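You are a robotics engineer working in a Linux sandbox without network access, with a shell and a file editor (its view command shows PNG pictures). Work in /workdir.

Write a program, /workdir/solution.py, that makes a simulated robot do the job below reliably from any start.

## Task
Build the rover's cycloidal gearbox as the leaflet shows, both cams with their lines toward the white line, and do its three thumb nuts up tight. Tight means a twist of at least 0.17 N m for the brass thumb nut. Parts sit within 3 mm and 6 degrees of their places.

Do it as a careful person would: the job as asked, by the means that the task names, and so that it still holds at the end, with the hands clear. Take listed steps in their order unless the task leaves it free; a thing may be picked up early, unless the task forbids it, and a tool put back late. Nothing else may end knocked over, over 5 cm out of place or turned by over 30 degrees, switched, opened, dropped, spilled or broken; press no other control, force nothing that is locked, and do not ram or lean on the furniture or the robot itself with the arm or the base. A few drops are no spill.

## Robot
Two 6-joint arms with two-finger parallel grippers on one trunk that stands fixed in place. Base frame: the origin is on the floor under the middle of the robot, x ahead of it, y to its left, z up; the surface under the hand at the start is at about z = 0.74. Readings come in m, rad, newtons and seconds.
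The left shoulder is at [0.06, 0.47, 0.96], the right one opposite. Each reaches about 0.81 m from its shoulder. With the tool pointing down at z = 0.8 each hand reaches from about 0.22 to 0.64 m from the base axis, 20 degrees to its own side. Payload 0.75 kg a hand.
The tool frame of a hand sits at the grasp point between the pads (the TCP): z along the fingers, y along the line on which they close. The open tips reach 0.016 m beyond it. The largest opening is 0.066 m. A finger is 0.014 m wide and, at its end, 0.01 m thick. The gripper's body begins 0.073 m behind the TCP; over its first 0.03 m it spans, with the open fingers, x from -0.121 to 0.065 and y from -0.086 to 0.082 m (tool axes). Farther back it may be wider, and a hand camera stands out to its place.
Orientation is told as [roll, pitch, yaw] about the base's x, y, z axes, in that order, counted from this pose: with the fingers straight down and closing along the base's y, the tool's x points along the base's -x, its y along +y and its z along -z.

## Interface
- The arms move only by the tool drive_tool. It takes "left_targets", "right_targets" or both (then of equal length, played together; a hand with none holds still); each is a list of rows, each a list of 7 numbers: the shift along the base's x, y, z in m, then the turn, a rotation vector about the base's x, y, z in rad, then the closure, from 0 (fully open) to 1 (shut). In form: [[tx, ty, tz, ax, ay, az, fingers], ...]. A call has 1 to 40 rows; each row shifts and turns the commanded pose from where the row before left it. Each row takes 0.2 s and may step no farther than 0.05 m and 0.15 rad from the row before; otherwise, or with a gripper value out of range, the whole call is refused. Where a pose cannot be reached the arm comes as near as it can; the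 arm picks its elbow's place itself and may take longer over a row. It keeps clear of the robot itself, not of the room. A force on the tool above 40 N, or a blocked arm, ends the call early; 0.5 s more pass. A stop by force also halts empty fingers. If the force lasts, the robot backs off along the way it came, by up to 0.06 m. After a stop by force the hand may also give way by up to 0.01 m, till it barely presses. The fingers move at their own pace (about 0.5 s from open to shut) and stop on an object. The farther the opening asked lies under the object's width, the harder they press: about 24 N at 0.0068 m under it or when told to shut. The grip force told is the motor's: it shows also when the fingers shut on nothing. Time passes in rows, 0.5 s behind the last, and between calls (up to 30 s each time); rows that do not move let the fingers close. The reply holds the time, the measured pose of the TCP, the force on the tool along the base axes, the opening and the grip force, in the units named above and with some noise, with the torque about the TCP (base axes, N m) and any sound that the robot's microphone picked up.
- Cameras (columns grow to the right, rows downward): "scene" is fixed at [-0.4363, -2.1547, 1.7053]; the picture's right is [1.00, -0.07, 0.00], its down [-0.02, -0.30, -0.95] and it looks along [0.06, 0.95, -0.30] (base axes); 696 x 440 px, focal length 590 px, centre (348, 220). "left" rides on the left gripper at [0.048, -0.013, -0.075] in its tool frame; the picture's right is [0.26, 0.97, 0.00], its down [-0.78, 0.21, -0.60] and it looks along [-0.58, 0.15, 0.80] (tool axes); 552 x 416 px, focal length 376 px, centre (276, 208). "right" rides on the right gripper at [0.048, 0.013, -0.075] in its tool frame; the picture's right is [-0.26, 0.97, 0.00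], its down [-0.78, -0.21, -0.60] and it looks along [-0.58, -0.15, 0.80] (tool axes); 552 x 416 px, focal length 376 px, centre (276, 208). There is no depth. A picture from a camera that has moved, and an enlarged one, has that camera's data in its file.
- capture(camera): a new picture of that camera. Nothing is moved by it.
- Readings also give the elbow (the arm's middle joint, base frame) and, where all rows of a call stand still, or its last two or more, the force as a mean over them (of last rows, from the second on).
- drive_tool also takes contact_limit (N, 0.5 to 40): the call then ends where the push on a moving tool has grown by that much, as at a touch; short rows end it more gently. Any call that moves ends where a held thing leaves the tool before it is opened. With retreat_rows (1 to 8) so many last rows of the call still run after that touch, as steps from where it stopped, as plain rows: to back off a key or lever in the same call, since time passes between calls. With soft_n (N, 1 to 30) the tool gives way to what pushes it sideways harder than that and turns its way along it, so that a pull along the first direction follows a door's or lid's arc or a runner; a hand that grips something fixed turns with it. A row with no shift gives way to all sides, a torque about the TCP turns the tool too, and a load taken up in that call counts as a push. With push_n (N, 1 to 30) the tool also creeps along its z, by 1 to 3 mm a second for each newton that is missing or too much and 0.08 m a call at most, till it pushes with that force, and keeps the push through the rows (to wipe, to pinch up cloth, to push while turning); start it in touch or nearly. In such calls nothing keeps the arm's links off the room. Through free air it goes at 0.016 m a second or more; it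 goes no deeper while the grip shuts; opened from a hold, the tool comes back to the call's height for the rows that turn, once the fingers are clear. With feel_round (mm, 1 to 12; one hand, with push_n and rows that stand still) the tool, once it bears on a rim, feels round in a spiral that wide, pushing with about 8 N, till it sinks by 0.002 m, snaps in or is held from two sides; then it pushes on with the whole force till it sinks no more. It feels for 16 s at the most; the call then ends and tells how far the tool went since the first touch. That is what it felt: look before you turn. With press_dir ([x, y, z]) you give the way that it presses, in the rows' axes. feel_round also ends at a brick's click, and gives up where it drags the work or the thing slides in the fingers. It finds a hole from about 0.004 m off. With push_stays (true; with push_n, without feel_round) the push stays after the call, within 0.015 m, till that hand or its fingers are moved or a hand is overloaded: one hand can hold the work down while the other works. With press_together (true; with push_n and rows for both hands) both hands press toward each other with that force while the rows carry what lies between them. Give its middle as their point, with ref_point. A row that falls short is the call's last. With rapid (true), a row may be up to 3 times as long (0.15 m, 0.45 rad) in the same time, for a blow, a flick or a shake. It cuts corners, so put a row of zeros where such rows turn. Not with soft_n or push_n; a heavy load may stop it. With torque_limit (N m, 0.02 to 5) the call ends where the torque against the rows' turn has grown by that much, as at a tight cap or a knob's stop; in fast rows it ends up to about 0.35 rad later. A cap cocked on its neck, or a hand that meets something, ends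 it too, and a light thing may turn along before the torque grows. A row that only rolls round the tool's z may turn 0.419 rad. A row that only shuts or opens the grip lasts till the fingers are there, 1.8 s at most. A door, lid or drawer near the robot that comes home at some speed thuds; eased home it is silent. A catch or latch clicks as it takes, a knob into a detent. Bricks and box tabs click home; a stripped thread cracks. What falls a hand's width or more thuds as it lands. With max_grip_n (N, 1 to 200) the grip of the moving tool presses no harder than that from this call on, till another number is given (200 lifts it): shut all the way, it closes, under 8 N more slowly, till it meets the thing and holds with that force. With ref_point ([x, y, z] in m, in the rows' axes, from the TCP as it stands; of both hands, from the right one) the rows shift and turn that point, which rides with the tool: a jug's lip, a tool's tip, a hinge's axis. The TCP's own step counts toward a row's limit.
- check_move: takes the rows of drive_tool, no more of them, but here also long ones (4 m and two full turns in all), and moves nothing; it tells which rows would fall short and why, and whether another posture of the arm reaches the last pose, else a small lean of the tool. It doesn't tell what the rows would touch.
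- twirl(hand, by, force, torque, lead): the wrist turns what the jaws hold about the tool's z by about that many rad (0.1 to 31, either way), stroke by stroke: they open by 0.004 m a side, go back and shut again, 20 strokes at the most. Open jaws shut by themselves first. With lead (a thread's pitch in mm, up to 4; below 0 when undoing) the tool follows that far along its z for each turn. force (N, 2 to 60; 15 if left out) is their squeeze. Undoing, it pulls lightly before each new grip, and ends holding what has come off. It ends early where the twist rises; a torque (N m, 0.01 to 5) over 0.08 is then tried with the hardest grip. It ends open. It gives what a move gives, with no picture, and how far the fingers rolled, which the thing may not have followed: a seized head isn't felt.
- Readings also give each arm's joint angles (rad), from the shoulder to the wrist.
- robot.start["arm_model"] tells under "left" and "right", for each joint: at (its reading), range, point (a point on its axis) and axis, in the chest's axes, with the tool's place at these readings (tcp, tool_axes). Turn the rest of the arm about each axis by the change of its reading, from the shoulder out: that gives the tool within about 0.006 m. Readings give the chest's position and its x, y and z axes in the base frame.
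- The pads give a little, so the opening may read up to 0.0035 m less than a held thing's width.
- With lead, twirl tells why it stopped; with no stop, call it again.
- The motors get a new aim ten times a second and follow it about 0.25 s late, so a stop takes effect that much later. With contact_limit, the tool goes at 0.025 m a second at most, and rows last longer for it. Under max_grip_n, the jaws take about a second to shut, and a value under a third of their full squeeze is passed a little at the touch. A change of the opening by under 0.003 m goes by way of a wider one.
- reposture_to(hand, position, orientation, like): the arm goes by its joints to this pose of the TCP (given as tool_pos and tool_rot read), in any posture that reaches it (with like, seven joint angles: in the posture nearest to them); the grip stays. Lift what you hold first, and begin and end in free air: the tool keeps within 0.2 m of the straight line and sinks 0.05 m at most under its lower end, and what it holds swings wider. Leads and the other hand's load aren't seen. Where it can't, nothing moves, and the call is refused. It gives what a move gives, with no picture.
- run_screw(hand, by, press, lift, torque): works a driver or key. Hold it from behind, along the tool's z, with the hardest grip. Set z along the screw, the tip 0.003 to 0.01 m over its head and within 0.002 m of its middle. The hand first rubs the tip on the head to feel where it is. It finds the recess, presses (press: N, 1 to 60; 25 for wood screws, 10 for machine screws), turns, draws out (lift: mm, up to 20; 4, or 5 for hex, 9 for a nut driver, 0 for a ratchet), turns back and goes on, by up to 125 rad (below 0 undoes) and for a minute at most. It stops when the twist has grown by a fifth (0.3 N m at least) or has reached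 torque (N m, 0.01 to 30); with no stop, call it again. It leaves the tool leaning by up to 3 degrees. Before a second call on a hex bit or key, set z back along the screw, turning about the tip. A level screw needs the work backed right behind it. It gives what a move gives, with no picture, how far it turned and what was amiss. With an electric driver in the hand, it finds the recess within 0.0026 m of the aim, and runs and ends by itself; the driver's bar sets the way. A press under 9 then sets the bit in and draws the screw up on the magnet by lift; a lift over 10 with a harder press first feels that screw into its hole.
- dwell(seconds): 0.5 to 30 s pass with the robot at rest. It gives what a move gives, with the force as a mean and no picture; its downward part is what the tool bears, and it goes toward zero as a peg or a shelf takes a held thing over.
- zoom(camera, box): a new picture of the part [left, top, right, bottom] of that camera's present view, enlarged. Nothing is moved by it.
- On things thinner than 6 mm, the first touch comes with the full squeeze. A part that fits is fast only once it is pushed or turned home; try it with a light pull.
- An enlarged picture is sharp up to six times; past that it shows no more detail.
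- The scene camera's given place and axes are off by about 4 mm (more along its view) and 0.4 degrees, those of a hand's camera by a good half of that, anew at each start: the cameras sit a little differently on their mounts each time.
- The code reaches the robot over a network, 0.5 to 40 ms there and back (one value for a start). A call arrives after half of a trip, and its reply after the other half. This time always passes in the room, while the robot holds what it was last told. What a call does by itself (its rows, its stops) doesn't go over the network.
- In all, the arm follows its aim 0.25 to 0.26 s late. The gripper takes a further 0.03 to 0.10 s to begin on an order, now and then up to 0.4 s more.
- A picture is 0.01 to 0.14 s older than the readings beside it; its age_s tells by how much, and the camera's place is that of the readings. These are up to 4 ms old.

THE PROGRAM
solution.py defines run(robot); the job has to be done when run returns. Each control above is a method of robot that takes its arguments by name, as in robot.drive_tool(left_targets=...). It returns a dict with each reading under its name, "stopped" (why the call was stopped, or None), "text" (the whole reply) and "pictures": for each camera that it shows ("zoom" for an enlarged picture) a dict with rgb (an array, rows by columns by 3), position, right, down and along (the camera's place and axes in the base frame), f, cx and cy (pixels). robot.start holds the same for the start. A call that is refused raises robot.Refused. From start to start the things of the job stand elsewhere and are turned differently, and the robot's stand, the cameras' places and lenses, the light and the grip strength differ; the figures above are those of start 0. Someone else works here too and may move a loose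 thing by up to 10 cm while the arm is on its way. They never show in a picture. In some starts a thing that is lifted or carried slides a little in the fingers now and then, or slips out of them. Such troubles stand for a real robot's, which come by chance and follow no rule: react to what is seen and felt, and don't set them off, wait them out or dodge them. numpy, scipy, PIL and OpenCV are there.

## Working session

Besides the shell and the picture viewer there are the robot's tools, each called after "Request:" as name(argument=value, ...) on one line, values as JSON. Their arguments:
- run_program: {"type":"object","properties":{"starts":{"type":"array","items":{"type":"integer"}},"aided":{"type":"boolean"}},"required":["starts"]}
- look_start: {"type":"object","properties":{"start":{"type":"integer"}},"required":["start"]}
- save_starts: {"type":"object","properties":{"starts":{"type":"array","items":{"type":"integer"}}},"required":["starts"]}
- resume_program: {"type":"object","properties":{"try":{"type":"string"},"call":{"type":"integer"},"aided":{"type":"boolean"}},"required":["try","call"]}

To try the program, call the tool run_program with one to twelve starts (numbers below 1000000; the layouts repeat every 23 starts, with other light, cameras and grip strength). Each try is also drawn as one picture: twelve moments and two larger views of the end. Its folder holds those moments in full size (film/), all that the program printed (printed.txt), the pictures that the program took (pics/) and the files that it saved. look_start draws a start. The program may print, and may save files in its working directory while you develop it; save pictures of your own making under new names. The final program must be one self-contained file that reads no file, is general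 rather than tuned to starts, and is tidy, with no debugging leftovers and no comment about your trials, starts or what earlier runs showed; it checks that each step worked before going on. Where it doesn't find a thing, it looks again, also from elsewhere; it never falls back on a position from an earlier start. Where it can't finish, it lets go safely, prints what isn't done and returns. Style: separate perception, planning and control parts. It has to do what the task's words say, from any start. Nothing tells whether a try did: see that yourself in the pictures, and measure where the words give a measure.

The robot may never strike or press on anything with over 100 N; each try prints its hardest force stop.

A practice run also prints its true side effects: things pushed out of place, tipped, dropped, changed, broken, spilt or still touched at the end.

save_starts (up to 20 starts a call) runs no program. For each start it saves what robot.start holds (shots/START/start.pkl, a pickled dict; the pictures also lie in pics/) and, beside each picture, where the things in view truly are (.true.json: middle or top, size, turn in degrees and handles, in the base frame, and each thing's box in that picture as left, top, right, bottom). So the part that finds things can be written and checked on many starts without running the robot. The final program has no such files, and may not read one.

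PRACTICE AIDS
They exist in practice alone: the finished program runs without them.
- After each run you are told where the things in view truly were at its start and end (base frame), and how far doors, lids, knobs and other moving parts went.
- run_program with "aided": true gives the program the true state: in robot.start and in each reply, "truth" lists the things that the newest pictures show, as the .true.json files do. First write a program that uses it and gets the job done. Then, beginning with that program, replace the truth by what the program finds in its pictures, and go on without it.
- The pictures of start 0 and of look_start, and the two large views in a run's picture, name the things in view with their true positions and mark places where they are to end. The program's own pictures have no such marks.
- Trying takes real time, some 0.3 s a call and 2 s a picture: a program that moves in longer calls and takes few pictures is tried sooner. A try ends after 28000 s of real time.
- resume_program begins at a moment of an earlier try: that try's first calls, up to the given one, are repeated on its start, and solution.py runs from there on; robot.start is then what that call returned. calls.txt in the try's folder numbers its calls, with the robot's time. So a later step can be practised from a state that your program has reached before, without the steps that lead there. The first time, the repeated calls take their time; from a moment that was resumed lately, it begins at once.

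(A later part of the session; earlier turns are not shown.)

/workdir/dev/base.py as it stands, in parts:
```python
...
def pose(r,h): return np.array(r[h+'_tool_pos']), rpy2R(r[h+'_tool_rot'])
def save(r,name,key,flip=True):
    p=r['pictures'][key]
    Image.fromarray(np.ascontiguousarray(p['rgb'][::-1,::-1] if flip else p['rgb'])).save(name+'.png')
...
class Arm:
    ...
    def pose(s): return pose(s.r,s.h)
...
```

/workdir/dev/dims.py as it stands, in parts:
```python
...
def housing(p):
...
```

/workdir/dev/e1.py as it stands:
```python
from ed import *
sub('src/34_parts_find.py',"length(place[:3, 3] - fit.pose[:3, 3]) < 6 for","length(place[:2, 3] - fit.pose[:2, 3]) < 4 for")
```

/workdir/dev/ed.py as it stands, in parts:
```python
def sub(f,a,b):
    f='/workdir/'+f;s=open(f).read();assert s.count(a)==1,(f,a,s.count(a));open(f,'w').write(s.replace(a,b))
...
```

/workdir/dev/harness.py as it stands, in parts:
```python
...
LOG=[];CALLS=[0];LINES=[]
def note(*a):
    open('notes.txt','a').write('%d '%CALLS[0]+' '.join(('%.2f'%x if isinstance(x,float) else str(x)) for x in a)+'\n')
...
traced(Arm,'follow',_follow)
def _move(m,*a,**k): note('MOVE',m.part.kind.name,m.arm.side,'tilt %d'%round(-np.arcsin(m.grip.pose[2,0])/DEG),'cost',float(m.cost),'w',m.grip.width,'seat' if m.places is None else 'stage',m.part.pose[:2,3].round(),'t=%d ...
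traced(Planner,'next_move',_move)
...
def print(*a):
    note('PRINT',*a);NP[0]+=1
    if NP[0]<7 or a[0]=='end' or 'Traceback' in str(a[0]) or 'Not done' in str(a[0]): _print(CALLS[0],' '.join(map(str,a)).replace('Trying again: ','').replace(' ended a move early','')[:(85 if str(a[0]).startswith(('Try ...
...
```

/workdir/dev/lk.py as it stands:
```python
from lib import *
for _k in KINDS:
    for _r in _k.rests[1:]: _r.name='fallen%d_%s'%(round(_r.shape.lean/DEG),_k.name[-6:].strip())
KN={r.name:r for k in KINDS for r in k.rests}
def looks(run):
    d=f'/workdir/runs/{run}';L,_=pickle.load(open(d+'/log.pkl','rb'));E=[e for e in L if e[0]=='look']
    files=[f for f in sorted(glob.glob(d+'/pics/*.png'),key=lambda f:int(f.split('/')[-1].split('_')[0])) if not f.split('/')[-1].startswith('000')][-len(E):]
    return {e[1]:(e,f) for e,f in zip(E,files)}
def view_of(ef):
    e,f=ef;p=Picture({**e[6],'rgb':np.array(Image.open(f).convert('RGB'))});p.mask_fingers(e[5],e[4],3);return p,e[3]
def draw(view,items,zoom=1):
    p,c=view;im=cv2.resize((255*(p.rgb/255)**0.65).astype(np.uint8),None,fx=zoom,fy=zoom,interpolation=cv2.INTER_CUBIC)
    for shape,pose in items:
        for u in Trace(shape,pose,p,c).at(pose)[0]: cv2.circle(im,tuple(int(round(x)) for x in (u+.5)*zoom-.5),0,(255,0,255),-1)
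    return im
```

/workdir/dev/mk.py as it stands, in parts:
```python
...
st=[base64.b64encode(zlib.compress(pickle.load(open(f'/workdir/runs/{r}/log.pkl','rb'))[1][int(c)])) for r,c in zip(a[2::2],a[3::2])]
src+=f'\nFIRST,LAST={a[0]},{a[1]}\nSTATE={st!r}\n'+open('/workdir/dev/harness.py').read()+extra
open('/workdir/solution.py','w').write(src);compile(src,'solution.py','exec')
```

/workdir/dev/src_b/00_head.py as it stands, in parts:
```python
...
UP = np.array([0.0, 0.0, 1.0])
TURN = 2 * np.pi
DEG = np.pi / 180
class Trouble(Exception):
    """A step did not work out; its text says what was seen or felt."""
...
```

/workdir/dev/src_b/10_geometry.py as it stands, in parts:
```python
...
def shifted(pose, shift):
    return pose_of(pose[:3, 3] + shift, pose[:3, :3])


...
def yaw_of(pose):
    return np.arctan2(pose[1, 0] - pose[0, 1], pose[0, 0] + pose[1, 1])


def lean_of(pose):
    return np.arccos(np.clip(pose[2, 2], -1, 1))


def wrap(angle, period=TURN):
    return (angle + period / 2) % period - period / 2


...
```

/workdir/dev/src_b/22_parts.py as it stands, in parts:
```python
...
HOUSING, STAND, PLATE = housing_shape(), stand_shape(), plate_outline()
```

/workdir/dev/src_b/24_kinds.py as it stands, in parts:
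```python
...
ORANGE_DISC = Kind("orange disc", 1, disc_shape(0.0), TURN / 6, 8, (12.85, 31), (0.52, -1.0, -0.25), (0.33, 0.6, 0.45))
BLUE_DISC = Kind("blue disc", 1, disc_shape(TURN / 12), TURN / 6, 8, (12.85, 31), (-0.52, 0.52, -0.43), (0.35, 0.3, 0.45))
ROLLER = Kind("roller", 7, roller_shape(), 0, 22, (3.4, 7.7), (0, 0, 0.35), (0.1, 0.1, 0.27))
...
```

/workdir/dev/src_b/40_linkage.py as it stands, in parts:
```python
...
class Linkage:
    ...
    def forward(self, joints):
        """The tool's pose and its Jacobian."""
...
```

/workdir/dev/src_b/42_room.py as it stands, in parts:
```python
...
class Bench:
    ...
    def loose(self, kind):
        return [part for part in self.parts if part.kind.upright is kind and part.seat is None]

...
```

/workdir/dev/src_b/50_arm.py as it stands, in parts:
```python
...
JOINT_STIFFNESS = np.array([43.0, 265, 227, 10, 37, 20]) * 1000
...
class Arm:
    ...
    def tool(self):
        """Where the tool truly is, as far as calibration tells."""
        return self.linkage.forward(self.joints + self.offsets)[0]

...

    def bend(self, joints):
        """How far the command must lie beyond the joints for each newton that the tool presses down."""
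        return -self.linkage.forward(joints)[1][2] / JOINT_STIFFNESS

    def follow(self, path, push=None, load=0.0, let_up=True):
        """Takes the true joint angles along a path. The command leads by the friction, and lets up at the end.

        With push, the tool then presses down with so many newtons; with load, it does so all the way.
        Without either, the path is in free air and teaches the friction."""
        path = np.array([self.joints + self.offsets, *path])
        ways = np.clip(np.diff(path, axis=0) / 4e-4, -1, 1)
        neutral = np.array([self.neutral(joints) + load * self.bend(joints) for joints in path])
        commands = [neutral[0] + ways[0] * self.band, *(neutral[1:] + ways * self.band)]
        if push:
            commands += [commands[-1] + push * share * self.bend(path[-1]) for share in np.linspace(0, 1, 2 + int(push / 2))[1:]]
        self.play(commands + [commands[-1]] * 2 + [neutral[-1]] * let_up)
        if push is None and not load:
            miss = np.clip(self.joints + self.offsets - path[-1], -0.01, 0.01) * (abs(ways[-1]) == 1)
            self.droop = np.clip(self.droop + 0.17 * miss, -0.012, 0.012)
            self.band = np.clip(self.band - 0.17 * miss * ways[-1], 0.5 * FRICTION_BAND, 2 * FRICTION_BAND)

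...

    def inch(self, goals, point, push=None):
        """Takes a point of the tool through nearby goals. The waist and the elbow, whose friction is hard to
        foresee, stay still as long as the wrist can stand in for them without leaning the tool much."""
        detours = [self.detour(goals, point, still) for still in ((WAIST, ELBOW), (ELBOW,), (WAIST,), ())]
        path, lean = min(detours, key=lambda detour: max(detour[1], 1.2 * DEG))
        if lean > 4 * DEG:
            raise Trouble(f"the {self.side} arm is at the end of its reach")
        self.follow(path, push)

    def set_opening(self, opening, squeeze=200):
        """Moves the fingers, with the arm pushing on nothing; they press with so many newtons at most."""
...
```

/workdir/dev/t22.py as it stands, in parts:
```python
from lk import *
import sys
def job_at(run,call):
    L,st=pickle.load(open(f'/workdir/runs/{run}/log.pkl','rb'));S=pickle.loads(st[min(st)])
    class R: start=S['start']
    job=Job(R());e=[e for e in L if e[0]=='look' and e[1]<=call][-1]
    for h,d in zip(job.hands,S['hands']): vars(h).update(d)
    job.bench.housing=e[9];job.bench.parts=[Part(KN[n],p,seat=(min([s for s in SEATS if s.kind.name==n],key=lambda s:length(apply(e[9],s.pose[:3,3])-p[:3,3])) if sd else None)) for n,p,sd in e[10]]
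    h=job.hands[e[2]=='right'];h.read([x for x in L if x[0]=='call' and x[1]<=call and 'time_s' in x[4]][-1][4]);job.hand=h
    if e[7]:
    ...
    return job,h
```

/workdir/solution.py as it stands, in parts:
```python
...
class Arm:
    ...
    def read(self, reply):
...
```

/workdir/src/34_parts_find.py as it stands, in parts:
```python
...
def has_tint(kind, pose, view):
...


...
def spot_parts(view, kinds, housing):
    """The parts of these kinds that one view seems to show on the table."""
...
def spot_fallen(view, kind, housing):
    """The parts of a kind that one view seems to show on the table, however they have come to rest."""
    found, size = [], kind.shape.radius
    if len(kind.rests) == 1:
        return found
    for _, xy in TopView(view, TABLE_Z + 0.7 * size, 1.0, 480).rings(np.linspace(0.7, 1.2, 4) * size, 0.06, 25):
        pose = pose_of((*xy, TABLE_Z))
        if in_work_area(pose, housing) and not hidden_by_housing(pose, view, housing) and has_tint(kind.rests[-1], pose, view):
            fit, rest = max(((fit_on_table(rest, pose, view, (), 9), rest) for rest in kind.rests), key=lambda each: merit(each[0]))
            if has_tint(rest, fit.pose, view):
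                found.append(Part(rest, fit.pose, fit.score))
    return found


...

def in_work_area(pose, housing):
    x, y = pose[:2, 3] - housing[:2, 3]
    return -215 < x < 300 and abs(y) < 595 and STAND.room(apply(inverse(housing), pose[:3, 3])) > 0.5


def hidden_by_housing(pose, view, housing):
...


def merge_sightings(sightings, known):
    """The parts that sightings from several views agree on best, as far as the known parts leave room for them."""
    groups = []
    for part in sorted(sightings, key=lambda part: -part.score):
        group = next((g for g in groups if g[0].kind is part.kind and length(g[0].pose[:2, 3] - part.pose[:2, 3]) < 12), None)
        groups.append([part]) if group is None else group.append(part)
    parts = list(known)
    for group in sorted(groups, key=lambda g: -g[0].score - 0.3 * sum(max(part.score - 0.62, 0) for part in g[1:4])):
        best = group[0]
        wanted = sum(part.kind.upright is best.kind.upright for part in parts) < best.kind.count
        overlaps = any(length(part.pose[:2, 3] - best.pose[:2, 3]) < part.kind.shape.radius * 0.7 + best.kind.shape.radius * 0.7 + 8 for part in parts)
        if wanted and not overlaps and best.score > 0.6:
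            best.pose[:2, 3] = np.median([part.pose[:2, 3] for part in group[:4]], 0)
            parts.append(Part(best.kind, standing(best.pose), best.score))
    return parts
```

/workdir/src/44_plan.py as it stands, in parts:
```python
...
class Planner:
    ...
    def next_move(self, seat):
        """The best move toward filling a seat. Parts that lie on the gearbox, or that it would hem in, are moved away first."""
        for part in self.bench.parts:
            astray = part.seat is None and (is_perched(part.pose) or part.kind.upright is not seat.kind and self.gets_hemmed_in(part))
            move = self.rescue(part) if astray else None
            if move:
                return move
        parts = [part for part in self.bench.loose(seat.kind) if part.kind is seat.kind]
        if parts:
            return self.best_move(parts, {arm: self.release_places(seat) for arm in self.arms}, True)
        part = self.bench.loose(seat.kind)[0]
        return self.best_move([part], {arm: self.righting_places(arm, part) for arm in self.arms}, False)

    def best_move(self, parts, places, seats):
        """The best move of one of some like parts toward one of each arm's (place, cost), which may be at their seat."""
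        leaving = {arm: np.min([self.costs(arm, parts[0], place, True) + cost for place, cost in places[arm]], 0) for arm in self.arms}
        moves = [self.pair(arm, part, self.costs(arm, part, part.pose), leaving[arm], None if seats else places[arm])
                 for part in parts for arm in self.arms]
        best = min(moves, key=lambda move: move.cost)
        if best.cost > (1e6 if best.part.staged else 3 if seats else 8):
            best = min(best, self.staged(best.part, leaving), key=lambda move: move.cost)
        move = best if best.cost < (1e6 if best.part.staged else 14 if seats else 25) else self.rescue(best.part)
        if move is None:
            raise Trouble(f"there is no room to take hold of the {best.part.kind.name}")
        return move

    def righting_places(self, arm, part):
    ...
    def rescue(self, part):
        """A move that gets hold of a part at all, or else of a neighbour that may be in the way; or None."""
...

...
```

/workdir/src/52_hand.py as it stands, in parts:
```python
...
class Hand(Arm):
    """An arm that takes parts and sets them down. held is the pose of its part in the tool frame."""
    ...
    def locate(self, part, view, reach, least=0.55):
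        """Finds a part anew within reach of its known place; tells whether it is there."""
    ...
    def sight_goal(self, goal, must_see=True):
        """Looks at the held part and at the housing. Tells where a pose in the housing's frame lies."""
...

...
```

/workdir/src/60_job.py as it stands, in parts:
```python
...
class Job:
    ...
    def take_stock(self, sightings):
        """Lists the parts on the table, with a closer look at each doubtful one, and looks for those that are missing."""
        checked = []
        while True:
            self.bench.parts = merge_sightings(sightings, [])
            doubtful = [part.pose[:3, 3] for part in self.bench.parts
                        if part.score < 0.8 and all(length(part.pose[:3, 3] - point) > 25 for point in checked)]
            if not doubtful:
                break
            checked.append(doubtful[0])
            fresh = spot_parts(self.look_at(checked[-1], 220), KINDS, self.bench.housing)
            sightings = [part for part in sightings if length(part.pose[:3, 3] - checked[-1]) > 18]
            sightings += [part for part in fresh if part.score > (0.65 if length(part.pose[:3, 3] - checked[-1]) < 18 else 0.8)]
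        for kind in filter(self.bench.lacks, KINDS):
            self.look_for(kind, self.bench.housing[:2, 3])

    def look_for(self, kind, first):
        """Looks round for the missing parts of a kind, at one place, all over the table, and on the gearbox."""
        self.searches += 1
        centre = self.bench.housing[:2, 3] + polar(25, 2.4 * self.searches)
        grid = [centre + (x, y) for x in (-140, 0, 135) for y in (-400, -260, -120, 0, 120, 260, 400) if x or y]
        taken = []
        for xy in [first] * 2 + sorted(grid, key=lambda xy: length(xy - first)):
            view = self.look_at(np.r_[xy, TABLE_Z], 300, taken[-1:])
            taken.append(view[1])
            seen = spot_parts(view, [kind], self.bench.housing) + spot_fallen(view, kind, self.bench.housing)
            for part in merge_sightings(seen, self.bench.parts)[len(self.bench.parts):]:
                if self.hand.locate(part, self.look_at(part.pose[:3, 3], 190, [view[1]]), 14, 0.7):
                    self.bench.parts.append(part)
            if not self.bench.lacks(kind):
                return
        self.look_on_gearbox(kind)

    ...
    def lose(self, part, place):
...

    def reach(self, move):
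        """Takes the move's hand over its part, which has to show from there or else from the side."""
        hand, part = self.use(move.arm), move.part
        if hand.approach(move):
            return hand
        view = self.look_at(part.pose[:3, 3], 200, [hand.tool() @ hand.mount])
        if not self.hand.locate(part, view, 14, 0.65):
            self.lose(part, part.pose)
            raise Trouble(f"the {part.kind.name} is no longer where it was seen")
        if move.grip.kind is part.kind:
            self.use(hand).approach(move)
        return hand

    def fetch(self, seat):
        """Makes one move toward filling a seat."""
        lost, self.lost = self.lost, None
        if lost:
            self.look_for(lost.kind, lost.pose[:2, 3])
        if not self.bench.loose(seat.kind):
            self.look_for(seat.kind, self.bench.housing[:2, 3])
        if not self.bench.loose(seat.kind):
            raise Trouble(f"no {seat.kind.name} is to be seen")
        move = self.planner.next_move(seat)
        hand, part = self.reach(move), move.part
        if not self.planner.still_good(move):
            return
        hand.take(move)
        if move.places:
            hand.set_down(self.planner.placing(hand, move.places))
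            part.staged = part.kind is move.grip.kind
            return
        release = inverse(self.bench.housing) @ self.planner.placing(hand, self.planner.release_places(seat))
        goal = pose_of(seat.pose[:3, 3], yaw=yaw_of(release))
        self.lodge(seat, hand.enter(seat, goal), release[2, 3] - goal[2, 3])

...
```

```bash
cd /workdir; grep -E "LOOKFOR" runs/04[24]_*/notes.txt | cut -c6-150; for r in runs/04[234]_*; do grep -h STOCK $r/notes.txt | grep -o "rol([-0-9,]*)[0-9.]*" | sed 's/.*)//' | tr '\n' ' '; echo $r | cut -c6-; done
```

```text
042_start25/notes.txt:176 LOOKFOR roller [396.54 -94.88] roller [251.73 152.24] False
042_start31/notes.txt:152 LOOKFOR orange disc [590.95 -74.04] orange disc [618.47 -19.73] False
042_start32/notes.txt:208 LOOKFOR ball bearing [ 533.94 -112.27] ball bearing [ 470.03 -118.94] False
042_start32/notes.txt:328 LOOKFOR blue disc [497.56  53.38] ball bearing [497.53  53.17] True
042_start32/notes.txt:401 LOOKFOR blue disc [497.57  50.88] ball bearing [497.53  53.17] True
042_start32/notes.txt:473 LOOKFOR blue disc [497.57  50.88] ball bearing [497.53  53.17] True
042_start32/notes.txt:545 LOOKFOR blue disc [497.57  50.88] ball bearing [497.53  53.17] True
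042_start32/notes.txt:618 LOOKFOR blue disc [497.57  50.88] ball bearing [497.53  53.17] True
042_start32/notes.txt:690 LOOKFOR blue disc [497.57  50.88] ball bearing [497.53  53.17] True
042_start32/notes.txt:763 LOOKFOR blue disc [497.57  50.88] ball bearing [497.53  53.17] True
042_start32/notes.txt:835 LOOKFOR blue disc [497.57  50.88] ball bearing [497.53  53.17] True
042_start32/notes.txt:908 LOOKFOR blue disc [497.57  50.88] ball bearing [497.53  53.17] True
042_start32/notes.txt:980 LOOKFOR blue disc [497.57  50.88] ball bearing [497.53  53.17] True
042_start32/notes.txt:1053 LOOKFOR blue disc [497.57  50.88] ball bearing [497.53  53.17] True
042_start32/notes.txt:1125 LOOKFOR blue disc [497.57  50.88] ball bearing [497.53  53.17] True
042_start32/notes.txt:1197 LOOKFOR blue disc [497.57  50.88] ball bearing [497.53  53.17] True
042_start32/notes.txt:1270 LOOKFOR blue disc [497.57  50.88] ball bearing [497.53  53.17] True
042_start32/notes.txt:1342 LOOKFOR blue disc [497.57  50.88] ball bearing [497.53  53.17] True
042_start32/notes.txt:1414 LOOKFOR blue disc [497.57  50.88] ball bearing [497.53  53.17] True
042_start32/notes.txt:1487 LOOKFOR blue disc [497.57  50.88] ball bearing [497.53  53.17] True
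042_start32/notes.txt:1559 LOOKFOR blue disc [497.57  50.88] ball bearing [497.53  53.17] True
042_start32/notes.txt:1631 LOOKFOR blue disc [497.57  50.88] ball bearing [497.53  53.17] True
042_start32/notes.txt:1704 LOOKFOR blue disc [497.57  50.88] ball bearing [497.53  53.17] True
042_start32/notes.txt:1776 LOOKFOR blue disc [497.57  50.88] ball bearing [497.53  53.17] True
042_start32/notes.txt:1848 LOOKFOR blue disc [497.57  50.88] ball bearing [497.53  53.17] True
042_start32/notes.txt:1921 LOOKFOR blue disc [497.57  50.88] ball bearing [497.53  53.17] True
042_start32/notes.txt:1993 LOOKFOR blue disc [497.57  50.88] ball bearing [497.53  53.17] True
042_start32/notes.txt:2065 LOOKFOR blue disc [497.57  50.88] ball bearing [497.53  53.17] True
042_start32/notes.txt:2138 LOOKFOR blue disc [497.57  50.88] ball bearing [497.53  53.17] True
042_start32/notes.txt:2210 LOOKFOR blue disc [497.57  50.88] ball bearing [497.53  53.17] True
042_start32/notes.txt:2282 LOOKFOR blue disc [497.57  50.88] ball bearing [497.53  53.17] True
042_start47/notes.txt:205 LOOKFOR red cam [402.82 183.24] red cam [381.05  86.3 ] False
042_start51/notes.txt:158 LOOKFOR orange disc [436.24  60.4 ] orange disc [553.64 149.59] False
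042_start51/notes.txt:465 LOOKFOR thumb nut [ 399.07 -104.09] fallen180_mb nut [ 325.91 -117.22] False
042_start56/notes.txt:152 LOOKFOR roller [497.31   4.75] fallen90_roller [727.06 255.1 ] False
042_start56/notes.txt:295 LOOKFOR red cam [332.75 -54.85] red cam [358.61  35.34] False
042_start56/notes.txt:517 LOOKFOR roller [723.72 242.81] roller [507.64 395.06] False
044_start71/notes.txt:121 LOOKFOR roller [397.35 -93.81] roller [318.5  171.15] False
044_start74/notes.txt:166 LOOKFOR roller [451.19  -6.19] roller [356.53 419.94] False
044_start76/notes.txt:156 LOOKFOR roller [401.25 -97.65] roller [336.49 232.53] False
044_start76/notes.txt:486 LOOKFOR roller [619.95  58.96] roller [434.02 316.28] False
044_start78/notes.txt:147 LOOKFOR orange disc [523.07 405.81] orange disc [496.49 457.03] False
044_start80/notes.txt:154 LOOKFOR roller [450.16  49.44] roller [361.49 485.12] False
0.88 0.89 0.88 0.87 0.87 0.81 0.81 042_start23
0.83 0.85 0.69 0.67 0.65 0.76 0.75 042_start25
0.91 0.89 0.90 0.86 0.87 0.82 0.87 042_start26
0.88 0.91 0.85 0.80 0.77 0.74 0.73 042_start30
0.88 0.89 0.86 0.84 0.84 0.84 0.77 042_start31
0.86 0.87 0.85 0.81 0.82 0.72 0.70 042_start32
0.86 0.83 0.82 0.83 0.82 0.82 0.81 042_start47
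0.84 0.84 0.80 0.82 0.81 0.81 0.81 042_start50
0.87 0.85 0.86 0.85 0.84 0.82 0.74 042_start51
0.85 0.81 0.83 0.80 0.80 0.82 042_start56
0.84 0.82 0.84 0.83 0.80 0.71 0.67 043_start11
0.92 0.87 0.86 0.85 0.89 0.83 0.82 043_start27
0.85 0.84 0.87 0.83 0.84 0.87 0.85 043_start29
0.84 0.80 0.73 0.74 0.75 0.66 0.64 043_start34
0.88 0.87 0.87 0.86 0.85 0.86 0.84 043_start46
0.86 0.85 0.86 0.85 0.80 0.84 0.83 043_start52
0.84 0.83 0.82 0.82 0.73 0.71 0.69 043_start57
0.91 0.87 0.86 0.88 0.83 0.88 0.85 043_start6
0.86 0.85 0.86 0.83 0.83 0.85 0.81 044_start69
0.88 0.85 0.85 0.84 0.82 0.82 0.80 044_start70
0.88 0.87 0.87 0.80 0.70 0.67 0.79 044_start71
0.85 0.82 0.82 0.80 0.71 0.68 0.68 044_start73
0.84 0.81 0.82 0.81 0.81 0.66 0.73 044_start74
0.86 0.82 0.81 0.68 0.67 0.70 044_start76
0.91 0.88 0.86 0.87 0.85 0.83 0.70 044_start77
0.88 0.88 0.84 0.84 0.85 0.83 0.82 044_start78
0.88 0.84 0.85 0.83 0.82 0.80 0.70 044_start79
0.87 0.85 0.86 0.83 0.81 0.70 0.88 044_start80
```

```bash
cd /workdir; cat runs/04[234]_*/notes.txt | grep "locate roller" | awk '$5>100{print $4}' | sort -n | awk '{a[int($1*20)]++}END{for(k=0;k<=20;k++)if(a[k])printf "%.2f:%d ",k/20,a[k]}'; echo; cd dev; cat > t41.py <<'EOF'
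from t22 import *
run=sys.argv[1];Lk=looks(run);ims=[]
H=Lk[max(Lk)][0][9]
for c in map(int,sys.argv[2:]):
    v=view_of(Lk[c]);P=spot_parts(v,[ROLLER],H);print(c,[(p.pose[:2,3].round(),round(p.score,2)) for p in P])
    ims.append(draw(v,[(ROLLER.shape,p.pose) for p in P[:0]]))
while len(ims)%3 and len(ims)>3: ims.append(ims[0]*0)
Image.fromarray(np.vstack([np.hstack(ims[i:i+3]) for i in range(0,len(ims),3)])).save('/workdir/pics/a.png')
EOF
python t41.py 044_start76 100 102 486
```

```text
0.10:2 0.15:2 0.20:1 0.40:2 0.45:1 0.50:1 0.60:4 0.65:7 0.70:7 0.75:10 0.80:36 0.85:111 0.90:238 0.95:56 
100 [(array([290., 239.]), np.float64(0.67)), (array([309., 295.]), np.float64(0.67)), (array([337., 232.]), np.float64(0.74)), (array([434., 316.]), np.float64(0.77))]
102 [(array([434., 316.]), np.float64(0.62))]
486 [(array([434., 316.]), np.float64(0.75))]
```

View /workdir/pics/a.png

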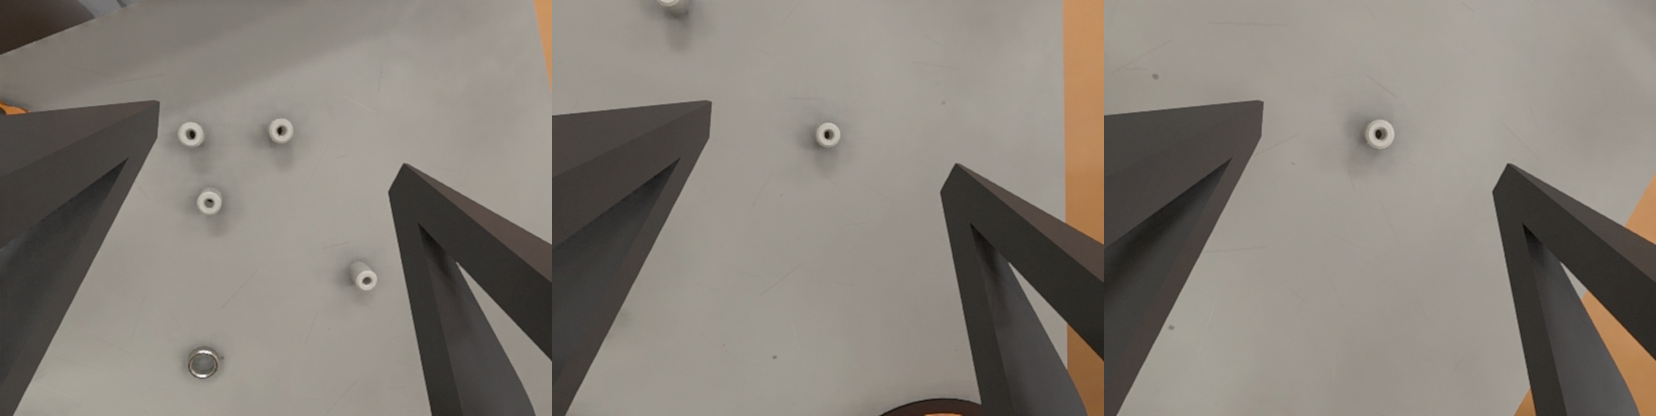

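```bash
cd /workdir; cat dev/ed.py; cat > /tmp/e.py <<'EOF'
import sys;sys.path.insert(0,'/workdir/dev')
from ed import *
sub('34_parts_find','''def in_work_area(pose, housing):
    x, y = pose[:2, 3] - housing[:2, 3]
    return -215 < x < 300 and abs(y) < 595 and STAND''','''def in_work_area(pose, housing, depth=215):
    """Whether a part could stand there. Some depth behind the housing the leaflet begins, whose drawings look like parts."""
    x, y = pose[:2, 3] - housing[:2, 3]
    return -215 < x < (depth if abs(y) < 320 else 300) and abs(y) < 595 and STAND''')
sub('34_parts_find','if in_work_area(pose, housing) and not hidden_by_housing(pose, view, housing) and has_tint(kind.rests[-1]','if in_work_area(pose, housing, 175) and not hidden_by_housing(pose, view, housing) and has_tint(kind.rests[-1]')
sub('34_parts_find','best.score > 0.6:','best.score > 0.55:')
sub('60_job','(0.65 if length','(0.55 if length')
sub('60_job','[view[1]]), 14, 0.7):','[view[1]]), 14, 0.62):')
sub('60_job','if not self.hand.locate(part, view, 14, 0.65):','if not self.hand.locate(part, view, 14, 0.6):')
sub('60_job','''        move = self.planner.next_move(seat)
''','''        move = self.planner.next_move(seat)
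        if move is None:
            for part in self.bench.loose(seat.kind):
                self.lose(part, part.pose)
            raise Trouble(f"there is no room to take hold of the {seat.kind.name}")
''')
sub('44_plan','''        move = best if best.cost < (1e6 if best.part.staged else 14 if seats else 25) else self.rescue(best.part)
        if move is None:
            raise Trouble(f"there is no room to take hold of the {best.part.kind.name}")
        return move
''','''        return best if best.cost < (1e6 if best.part.staged else 14 if seats else 25) else self.rescue(best.part)
''')
sub('44_plan','"""The best move toward filling a seat. Parts','"""The best move toward filling a seat, or None. Parts')
sub('50_arm','''    def bend(self, joints):
        """How far the command must lie beyond the joints for each newton that the tool presses down."""
        return -self.linkage.forward(joints)[1][2] / JOINT_STIFFNESS

    def follow(self, path, push=None, load=0.0, let_up=True):''','''    def bend(self, joints, way=-UP):
        """How far the command must lie beyond the joints for each newton that the tool presses this way."""
        return way @ self.linkage.forward(joints)[1][:3] / JOINT_STIFFNESS

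    def follow(self, path, push=None, load=0.0, let_up=True, way=-UP):''')
sub('50_arm','With push, the tool then presses down with so many newtons; with load, it does so all the way.','With push, the tool then presses this way with so many newtons; with load, it presses down all the time.')
sub('50_arm','self.bend(path[-1]) for share','self.bend(path[-1], way) for share')
sub('50_arm','def inch(self, goals, point, push=None):','def inch(self, goals, point, push=None, way=-UP):')
sub('50_arm','''        self.follow(path, push)

    def set''','''        self.follow(path, push, way=way)

    def set''')
EOF
python /tmp/e.py; sed -i 's/^def _move(m,\*a,\*\*k): note/def _move(m,*a,**k): m and note/' dev/harness.py
cat > dev/x14.py <<'EOF'

def truth(name):
    for l in LOG[::-1]:
        if l[0]=='call':
            for t in l[4].get('truth') or []:
                if t['name']==name: return t['yaw'],CALLS[0]-l[1]
    return 0,-1
_align=Hand.align
def align(h,goal,tol):
    _align(h,goal,tol)
    if h.part.kind in (ORANGE_DISC,BLUE_DISC):
        cam,disc=('gold cam','orange lobed disc') if h.part.kind is ORANGE_DISC else ('red cam','blue lobed disc')
        out=[]
        def rec(tag):
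            t=h.sight_goal(goal,False);P=h.tool()@h.held;m=t[:3,:3].T@(P[:3,3]-t[:3,3])
            y,age=truth(cam);d,_=truth(disc)
            note('EXP',cam,tag,int(y+90),'age',age,'disc',int((d+120)%60-30),m,'%.1f'%(wrap(yaw_of(P)-yaw_of(t),TURN/6)/DEG),'lean %.1f'%(lean_of(P)/DEG))
        def shove(v,f):
            way=h.bench.housing[:3,:3]@np.array(v,float);h.inch([shifted(h.tool(),way*1.0)],h.held[:3,3],f,way)
        rec('start')
        for s in (1,-1):
            shove((0,s,0),2);rec('y%+d'%s)
            shove((-1,0,0),2);rec('x2')
            shove((-1,0,0),4);rec('x4')
            shove((-1,0,0),7);rec('x7')
        _align(h,goal,tol);rec('aligned')
Hand.align=align
EOF
python dev/mk.py 0 6 dev/x14.py; cat dev/mk.py | head -30
```

```text
def sub(f,a,b):
    f='/workdir/'+f;s=open(f).read();assert s.count(a)==1,(f,a,s.count(a));open(f,'w').write(s.replace(a,b))
def cut(f,a,b,new):
    f='/workdir/'+f;s=open(f).read();assert s.count(a)==1,(f,a,s.count(a));i=s.index(a);j=s.index(b,i) if b else len(s);open(f,'w').write(s[:i]+new+s[j:])
"""mk.py FIRST LAST [run call] [extra.py]: builds a practice solution"""
import glob,sys,pickle,base64,zlib
a=sys.argv[1:];extra=''.join(open(x).read() for x in a if x.endswith('.py'));a=[x for x in a if not x.endswith('.py')]
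src=''.join(open(f).read() for f in sorted(glob.glob('/workdir/src/*.py')))
st=[base64.b64encode(zlib.compress(pickle.load(open(f'/workdir/runs/{r}/log.pkl','rb'))[1][int(c)])) for r,c in zip(a[2::2],a[3::2])]
src+=f'\nFIRST,LAST={a[0]},{a[1]}\nSTATE={st!r}\n'+open('/workdir/dev/harness.py').read()+extra
open('/workdir/solution.py','w').write(src);compile(src,'solution.py','exec')
Traceback (most recent call last):
  File "/tmp/e.py", line 3, in <module>
    sub('34_parts_find','''def in_work_area(pose, housing):
    ~~~^^^^^^^^^^^^^^^^^^^^^^^^^^^^^^^^^^^^^^^^^^^^^^^^^^^^
        x, y = pose[:2, 3] - housing[:2, 3]
        ^^^^^^^^^^^^^^^^^^^^^^^^^^^^^^^^^^^
    ...<2 lines>...
        x, y = pose[:2, 3] - housing[:2, 3]
        ^^^^^^^^^^^^^^^^^^^^^^^^^^^^^^^^^^^
        return -215 < x < (depth if abs(y) < 320 else 300) and abs(y) < 595 and STAND''')
        ^^^^^^^^^^^^^^^^^^^^^^^^^^^^^^^^^^^^^^^^^^^^^^^^^^^^^^^^^^^^^^^^^^^^^^^^^^^^^^^^^
  File "/workdir/dev/ed.py", line 2, in sub
    f='/workdir/'+f;s=open(f).read();assert s.count(a)==1,(f,a,s.count(a));open(f,'w').write(s.replace(a,b))
                      ~~~~^^^
FileNotFoundError: [Errno 2] No such file or directory: '/workdir/34_parts_find'
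```

Request:
run_program(starts=[69,70,73,76,77,78], aided=true)

```text
start 69: the program ran to its end; ended at 416 s after 179 calls; force stops 0; side effects: gb disc0 is still touched; picture: runs/045_start69/film.png
truly, at the start (base frame, m): ball bearing middle [0.329, -0.073, 0.744], turned 72.0 degrees; orange lobed disc middle [0.399, 0.292, 0.744], turned 38.0 degrees; red cam middle [0.395, -0.195, 0.744], turned -34.0 degrees; ball bearing middle [0.513, -0.304, 0.744], turned -61.0 degrees; blue lobed disc middle [0.49, -0.219, 0.744], turned 167.0 degrees; white roller middle [0.478, 0.301, 0.751], turned 126.0 degrees; white roller middle [0.567, 0.367, 0.751], turned 75.0 degrees; white roller middle [0.519, 0.246, 0.751], turned -129.0 degrees; white roller middle [0.548, 0.122, 0.751], turned -97.0 degrees; white roller middle [0.648, 0.239, 0.751], turned 3.0 degrees; white roller middle [0.373, 0.076, 0.751], turned -170.0 degrees; output hub middle [0.431, 0.158, 0.763], turned -77.0 degrees; green gearbox cover middle [0.402, -0.416, 0.744], turned 160.0 degrees; brass thumb nut middle [0.607, 0.016, 0.748], turned -168.0 degrees; brass thumb nut middle [0.362, 0.18, 0.748], turned 2.0 degrees; brass thumb nut middle [0.325, -0.122, 0.748], turned -126.0 degrees
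truly, at the end (base frame, m): gold cam middle [0.449, -0.053, 0.8], turned -96.0 degrees; ball bearing middle [0.329, -0.073, 0.744], turned 72.0 degrees; orange lobed disc middle [0.449, -0.053, 0.801], turned -30.0 degrees; ball bearing middle [0.449, -0.053, 0.8], turned -32.0 degrees; blue lobed disc middle [0.49, -0.219, 0.744], turned 167.0 degrees; white roller middle [0.567, 0.367, 0.751], turned 75.0 degrees; white roller middle [0.519, 0.246, 0.751], turned -129.0 degrees; white roller middle [0.548, 0.122, 0.751], turned -97.0 degrees; white roller middle [0.648, 0.239, 0.751], turned 3.0 degrees; output hub middle [0.431, 0.158, 0.763], turned -77.0 degrees; green gearbox cover middle [0.402, -0.416, 0.744], turned 160.0 degrees; brass thumb nut middle [0.607, 0.016, 0.748], turned -168.0 degrees; brass thumb nut middle [0.325, -0.122, 0.748], turned -126.0 degrees; gearbox leaflet middle [0.768, -0.06, 0.873], turned -81.0 degrees
99 18 parts [450.23 -45.81]
104 the gold cam is no longer where it was seen.
179 Traceback h.tool(),way*1.0)],h.held[:3,3],f,way)
                                                 ~~~~~~^^^^^^^^^^^^^^^^^^^^^^^^^^^^^^^^^^^^^^^^^^^^^^^^
  File "solution.py", line 2325, in g
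    o=f(*a,**k);after(o,*a,**k);return o
TypeError: Arm.inch() takes from 3 to 4 positional arguments but 5 were given

start 70: the program ran to its end; ended at 512 s after 205 calls; force stops 0; side effects: gb disc0 is still touched; picture: runs/045_start70/film.png
truly, at the start (base frame, m): gold cam middle [0.549, -0.134, 0.744], turned 163.0 degrees; ball bearing middle [0.322, 0.073, 0.744], turned -142.0 degrees; orange lobed disc middle [0.32, 0.289, 0.744], turned -61.0 degrees; red cam middle [0.401, 0.188, 0.744], turned 38.0 degrees; ball bearing middle [0.368, -0.289, 0.744], turned 153.0 degrees; blue lobed disc middle [0.489, -0.212, 0.744], turned 93.0 degrees; white roller middle [0.451, 0.128, 0.751], turned -108.0 degrees; white roller middle [0.559, 0.127, 0.751], turned 87.0 degrees; white roller middle [0.644, 0.238, 0.751], turned -99.0 degrees; white roller middle [0.475, 0.312, 0.751], turned 172.0 degrees; white roller middle [0.373, 0.015, 0.751], turned -149.0 degrees; white roller middle [0.525, 0.119, 0.751], turned 98.0 degrees; white roller middle [0.44, 0.212, 0.751], turned -47.0 degrees; output hub middle [0.515, 0.239, 0.763], turned -120.0 degrees; green gearbox cover middle [0.551, -0.373, 0.744], turned -162.0 degrees; brass thumb nut middle [0.367, -0.047, 0.748], turned -79.0 degrees
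truly, at the end (base frame, m): gold cam middle [0.5, -0.002, 0.8], turned -90.0 degrees; ball bearing middle [0.5, -0.002, 0.8], turned -166.0 degrees; orange lobed disc middle [0.499, -0.002, 0.8], turned -30.0 degrees; red cam middle [0.401, 0.188, 0.744], turned 38.0 degrees; white roller middle [0.451, 0.128, 0.751], turned -108.0 degrees; white roller middle [0.559, 0.127, 0.751], turned 87.0 degrees; white roller middle [0.644, 0.238, 0.751], turned -99.0 degrees; white roller middle [0.475, 0.312, 0.751], turned 172.0 degrees; white roller middle [0.373, 0.015, 0.751], turned -149.0 degrees; white roller middle [0.525, 0.119, 0.751], turned 98.0 degrees; output hub middle [0.515, 0.239, 0.763], turned -120.0 degrees; green gearbox cover middle [0.551, -0.373, 0.744], turned -162.0 degrees; gearbox leaflet middle [0.804, 0.028, 0.873], turned -100.0 degrees
99 18 parts [501.29  -4.25]
145 the ball bearing is no longer where it was seen.
205 Traceback h.tool(),way*1.0)],h.held[:3,3],f,way)
                                                 ~~~~~~^^^^^^^^^^^^^^^^^^^^^^^^^^^^^^^^^^^^^^^^^^^^^^^^
  File "solution.py", line 2325, in g
    o=f(*a,**k);after(o,*a,**k);return o
TypeError: Arm.inch() takes from 3 to 4 positional arguments but 5 were given

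start 73: the program ran to its end; ended at 358 s after 159 calls; force stops 0; side effects: gb disc0 is still touched; picture: runs/045_start73/film.png
truly, at the start (base frame, m): gold cam middle [0.514, -0.139, 0.744], turned 120.0 degrees; ball bearing middle [0.517, 0.305, 0.744], turned 77.0 degrees; orange lobed disc middle [0.608, 0.346, 0.744], turned -136.0 degrees; red cam middle [0.576, -0.065, 0.744], turned 103.0 degrees; ball bearing middle [0.326, -0.233, 0.744], turned -58.0 degrees; blue lobed disc middle [0.59, -0.155, 0.744], turned -34.0 degrees; white roller middle [0.386, 0.344, 0.751], turned 66.0 degrees; white roller middle [0.367, 0.144, 0.751], turned 104.0 degrees; white roller middle [0.405, 0.146, 0.751], turned -99.0 degrees; white roller middle [0.392, 0.187, 0.751], turned -65.0 degrees; white roller middle [0.65, 0.107, 0.751], turned -21.0 degrees; white roller middle [0.502, 0.175, 0.751], turned 115.0 degrees; white roller middle [0.312, 0.378, 0.751], turned -18.0 degrees; output hub middle [0.412, 0.452, 0.763], turned 39.0 degrees; green gearbox cover middle [0.488, -0.375, 0.744], turned -36.0 degrees; brass thumb nut middle [0.306, 0.028, 0.748], turned 31.0 degrees
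truly, at the end (base frame, m): gold cam middle [0.45, -0.002, 0.8], turned -93.0 degrees; ball bearing middle [0.449, -0.002, 0.8], turned 50.0 degrees; orange lobed disc middle [0.449, -0.003, 0.801], turned -150.0 degrees; red cam middle [0.576, -0.065, 0.744], turned 103.0 degrees; ball bearing middle [0.326, -0.233, 0.744], turned -58.0 degrees; blue lobed disc middle [0.59, -0.155, 0.744], turned -34.0 degrees; output hub middle [0.412, 0.452, 0.763], turned 39.0 degrees; green gearbox cover middle [0.488, -0.375, 0.744], turned -36.0 degrees; brass thumb nut middle [0.306, 0.028, 0.748], turned 31.0 degrees; gearbox leaflet middle [0.788, -0.028, 0.873], turned -90.0 degrees
107 18 parts [445.5    0.39]
159 Traceback h.tool(),way*1.0)],h.held[:3,3],f,way)
                                                 ~~~~~~^^^^^^^^^^^^^^^^^^^^^^^^^^^^^^^^^^^^^^^^^^^^^^^^
  File "solution.py", line 2325, in g
    o=f(*a,**k);after(o,*a,**k);return o
TypeError: Arm.inch() takes from 3 to 4 positional arguments but 5 were given

start 76: the program ran to its end; ended at 497 s after 212 calls; force stops 0; side effects: gb disc0 is still touched; picture: runs/045_start76/film.png
truly, at the start (base frame, m): gold cam middle [0.538, 0.048, 0.744], turned 42.0 degrees; ball bearing middle [0.455, 0.174, 0.744], turned 10.0 degrees; orange lobed disc middle [0.249, 0.114, 0.744], turned -106.0 degrees; red cam middle [0.456, -0.286, 0.744], turned -20.0 degrees; ball bearing middle [0.312, -0.316, 0.744], turned -124.0 degrees; blue lobed disc middle [0.261, -0.166, 0.744], turned 90.0 degrees; white roller middle [0.337, 0.231, 0.751], turned -95.0 degrees; white roller middle [0.291, 0.238, 0.751], turned -32.0 degrees; white roller middle [0.31, 0.294, 0.751], turned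 162.0 degrees; white roller middle [0.393, 0.042, 0.751], turned -70.0 degrees; white roller middle [0.46, 0.038, 0.751], turned -62.0 degrees; white roller middle [0.529, 0.13, 0.751], turned 55.0 degrees; output hub middle [0.541, -0.038, 0.763], turned -91.0 degrees; green gearbox cover middle [0.432, -0.457, 0.744], turned -67.0 degrees; brass thumb nut middle [0.327, 0.076, 0.748], turned -170.0 degrees; brass thumb nut middle [0.542, -0.23, 0.748], turned 12.0 degrees
truly, at the end (base frame, m): gold cam middle [0.4, -0.103, 0.8], turned -90.0 degrees; ball bearing middle [0.455, 0.174, 0.744], turned 10.0 degrees; orange lobed disc middle [0.401, -0.103, 0.803], turned -30.0 degrees; ball bearing middle [0.401, -0.103, 0.8], turned -113.0 degrees; blue lobed disc middle [0.261, -0.166, 0.744], turned 90.0 degrees; white roller middle [0.337, 0.231, 0.751], turned -95.0 degrees; white roller middle [0.393, 0.042, 0.751], turned -70.0 degrees; white roller middle [0.46, 0.038, 0.751], turned -62.0 degrees; white roller middle [0.529, 0.13, 0.751], turned 55.0 degrees; output hub middle [0.541, -0.038, 0.763], turned -91.0 degrees; green gearbox cover middle [0.432, -0.457, 0.744], turned -67.0 degrees; brass thumb nut middle [0.327, 0.076, 0.748], turned -170.0 degrees; brass thumb nut middle [0.542, -0.23, 0.748], turned 12.0 degrees; brass thumb nut middle [0.29, -0.034, 0.748], turned -133.0 degrees; gearbox leaflet middle [0.736, -0.108, 0.873], turned -77.0 degrees
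116 18 parts [401.3  -98.25]
138 the gold cam is no longer where it was seen.
212 Traceback h.tool(),way*1.0)],h.held[:3,3],f,way)
                                                 ~~~~~~^^^^^^^^^^^^^^^^^^^^^^^^^^^^^^^^^^^^^^^^^^^^^^^^
  File "solution.py", line 2325, in g
    o=f(*a,**k);after(o,*a,**k);return o
TypeError: Arm.inch() takes from 3 to 4 positional arguments but 5 were given

start 77: the program ran to its end; ended at 385 s after 168 calls; force stops 0; side effects: gb disc0 is still touched; picture: runs/045_start77/film.png
truly, at the start (base frame, m): gold cam middle [0.32, -0.183, 0.744], turned -106.0 degrees; ball bearing middle [0.356, 0.251, 0.744], turned 107.0 degrees; orange lobed disc middle [0.588, -0.071, 0.744], turned -73.0 degrees; red cam middle [0.32, -0.129, 0.744], turned 145.0 degrees; ball bearing middle [0.358, -0.257, 0.744], turned 82.0 degrees; blue lobed disc middle [0.357, -0.364, 0.744], turned 171.0 degrees; white roller middle [0.42, 0.096, 0.751], turned 88.0 degrees; white roller middle [0.411, 0.15, 0.751], turned -10.0 degrees; white roller middle [0.292, 0.266, 0.751], turned 25.0 degrees; white roller middle [0.563, 0.057, 0.751], turned 70.0 degrees; white roller middle [0.404, 0.211, 0.751], turned 165.0 degrees; white roller middle [0.4, 0.313, 0.751], turned -62.0 degrees; output hub middle [0.48, 0.255, 0.763], turned 92.0 degrees; green gearbox cover middle [0.518, -0.406, 0.744], turned -64.0 degrees; brass thumb nut middle [0.399, -0.19, 0.748], turned 15.0 degrees; brass thumb nut middle [0.573, -0.168, 0.748], turned 177.0 degrees
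truly, at the end (base frame, m): gold cam middle [0.45, -0.052, 0.8], turned -90.0 degrees; ball bearing middle [0.356, 0.251, 0.744], turned 107.0 degrees; orange lobed disc middle [0.451, -0.053, 0.802], turned 90.0 degrees; ball bearing middle [0.451, -0.052, 0.8], turned 90.0 degrees; white roller middle [0.426, 0.359, 0.751], turned -13.0 degrees; white roller middle [0.411, 0.15, 0.751], turned -10.0 degrees; white roller middle [0.292, 0.266, 0.751], turned 25.0 degrees; white roller middle [0.563, 0.057, 0.751], turned 70.0 degrees; white roller middle [0.404, 0.211, 0.751], turned 165.0 degrees; white roller middle [0.4, 0.313, 0.751], turned -62.0 degrees; output hub middle [0.48, 0.255, 0.763], turned 92.0 degrees; green gearbox cover middle [0.518, -0.406, 0.744], turned -64.0 degrees; gearbox leaflet middle [0.765, -0.028, 0.873], turned -98.0 degrees
101 18 parts [452.09 -51.43]
168 Traceback h.tool(),way*1.0)],h.held[:3,3],f,way)
                                                 ~~~~~~^^^^^^^^^^^^^^^^^^^^^^^^^^^^^^^^^^^^^^^^^^^^^^^^
  File "solution.py", line 2325, in g
    o=f(*a,**k);after(o,*a,**k);return o
TypeError: Arm.inch() takes from 3 to 4 positional arguments but 5 were given

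start 78: the program ran to its end; ended at 355 s after 157 calls; force stops 0; side effects: gb disc0 is still touched; picture: runs/045_start78/film.png
truly, at the start (base frame, m): ball bearing middle [0.379, -0.08, 0.744], turned -158.0 degrees; orange lobed disc middle [0.525, 0.405, 0.744], turned 57.0 degrees; red cam middle [0.608, -0.128, 0.744], turned 27.0 degrees; ball bearing middle [0.537, -0.115, 0.744], turned -133.0 degrees; blue lobed disc middle [0.403, -0.23, 0.744], turned 87.0 degrees; white roller middle [0.454, 0.359, 0.751], turned 22.0 degrees; white roller middle [0.372, 0.25, 0.751], turned 106.0 degrees; white roller middle [0.407, 0.324, 0.751], turned 169.0 degrees; white roller middle [0.434, 0.407, 0.751], turned 80.0 degrees; white roller middle [0.572, 0.242, 0.751], turned -76.0 degrees; white roller middle [0.527, 0.319, 0.751], turned -152.0 degrees; output hub middle [0.433, 0.471, 0.763], turned -92.0 degrees; green gearbox cover middle [0.517, -0.291, 0.744], turned 90.0 degrees; brass thumb nut middle [0.599, 0.369, 0.748], turned -17.0 degrees; brass thumb nut middle [0.478, 0.21, 0.748], turned 95.0 degrees; brass thumb nut middle [0.376, 0.119, 0.748], turned 150.0 degrees
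truly, at the end (base frame, m): gold cam middle [0.5, 0.048, 0.8], turned -95.0 degrees; ball bearing middle [0.499, 0.048, 0.8], turned -137.0 degrees; orange lobed disc middle [0.499, 0.048, 0.804], turned 30.0 degrees; red cam middle [0.608, -0.128, 0.744], turned 27.0 degrees; ball bearing middle [0.537, -0.115, 0.744], turned -133.0 degrees; blue lobed disc middle [0.403, -0.23, 0.744], turned 87.0 degrees; output hub middle [0.433, 0.471, 0.763], turned -92.0 degrees; green gearbox cover middle [0.517, -0.291, 0.744], turned 90.0 degrees; gearbox leaflet middle [0.775, 0.019, 0.873], turned -97.0 degrees
103 18 parts [497.67  50.41]
157 Traceback h.tool(),way*1.0)],h.held[:3,3],f,way)
                                                 ~~~~~~^^^^^^^^^^^^^^^^^^^^^^^^^^^^^^^^^^^^^^^^^^^^^^^^
  File "solution.py", line 2325, in g
    o=f(*a,**k);after(o,*a,**k);return o
TypeError: Arm.inch() takes from 3 to 4 positional arguments but 5 were given
```

```bash
cd /workdir; cat > dev/ed.py <<'EOF'
def _p(f): return '/workdir/'+(f if f.endswith('.py') else 'src/'+f+'.py')
def sub(f,a,b):
    f=_p(f);s=open(f).read();assert s.count(a)==1,(f,a,s.count(a));open(f,'w').write(s.replace(a,b))
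def cut(f,a,b,new):
    f=_p(f);s=open(f).read();assert s.count(a)==1,(f,a,s.count(a));i=s.index(a);j=s.index(b,i) if b else len(s);open(f,'w').write(s[:i]+new+s[j:])
EOF
python /tmp/e.py && python dev/mk.py 0 6 dev/x14.py && grep -n "way=-UP" solution.py
```

```text
1653:    def bend(self, joints, way=-UP):
1657:    def follow(self, path, push=None, load=0.0, let_up=True, way=-UP):
1731:    def inch(self, goals, point, push=None, way=-UP):
```

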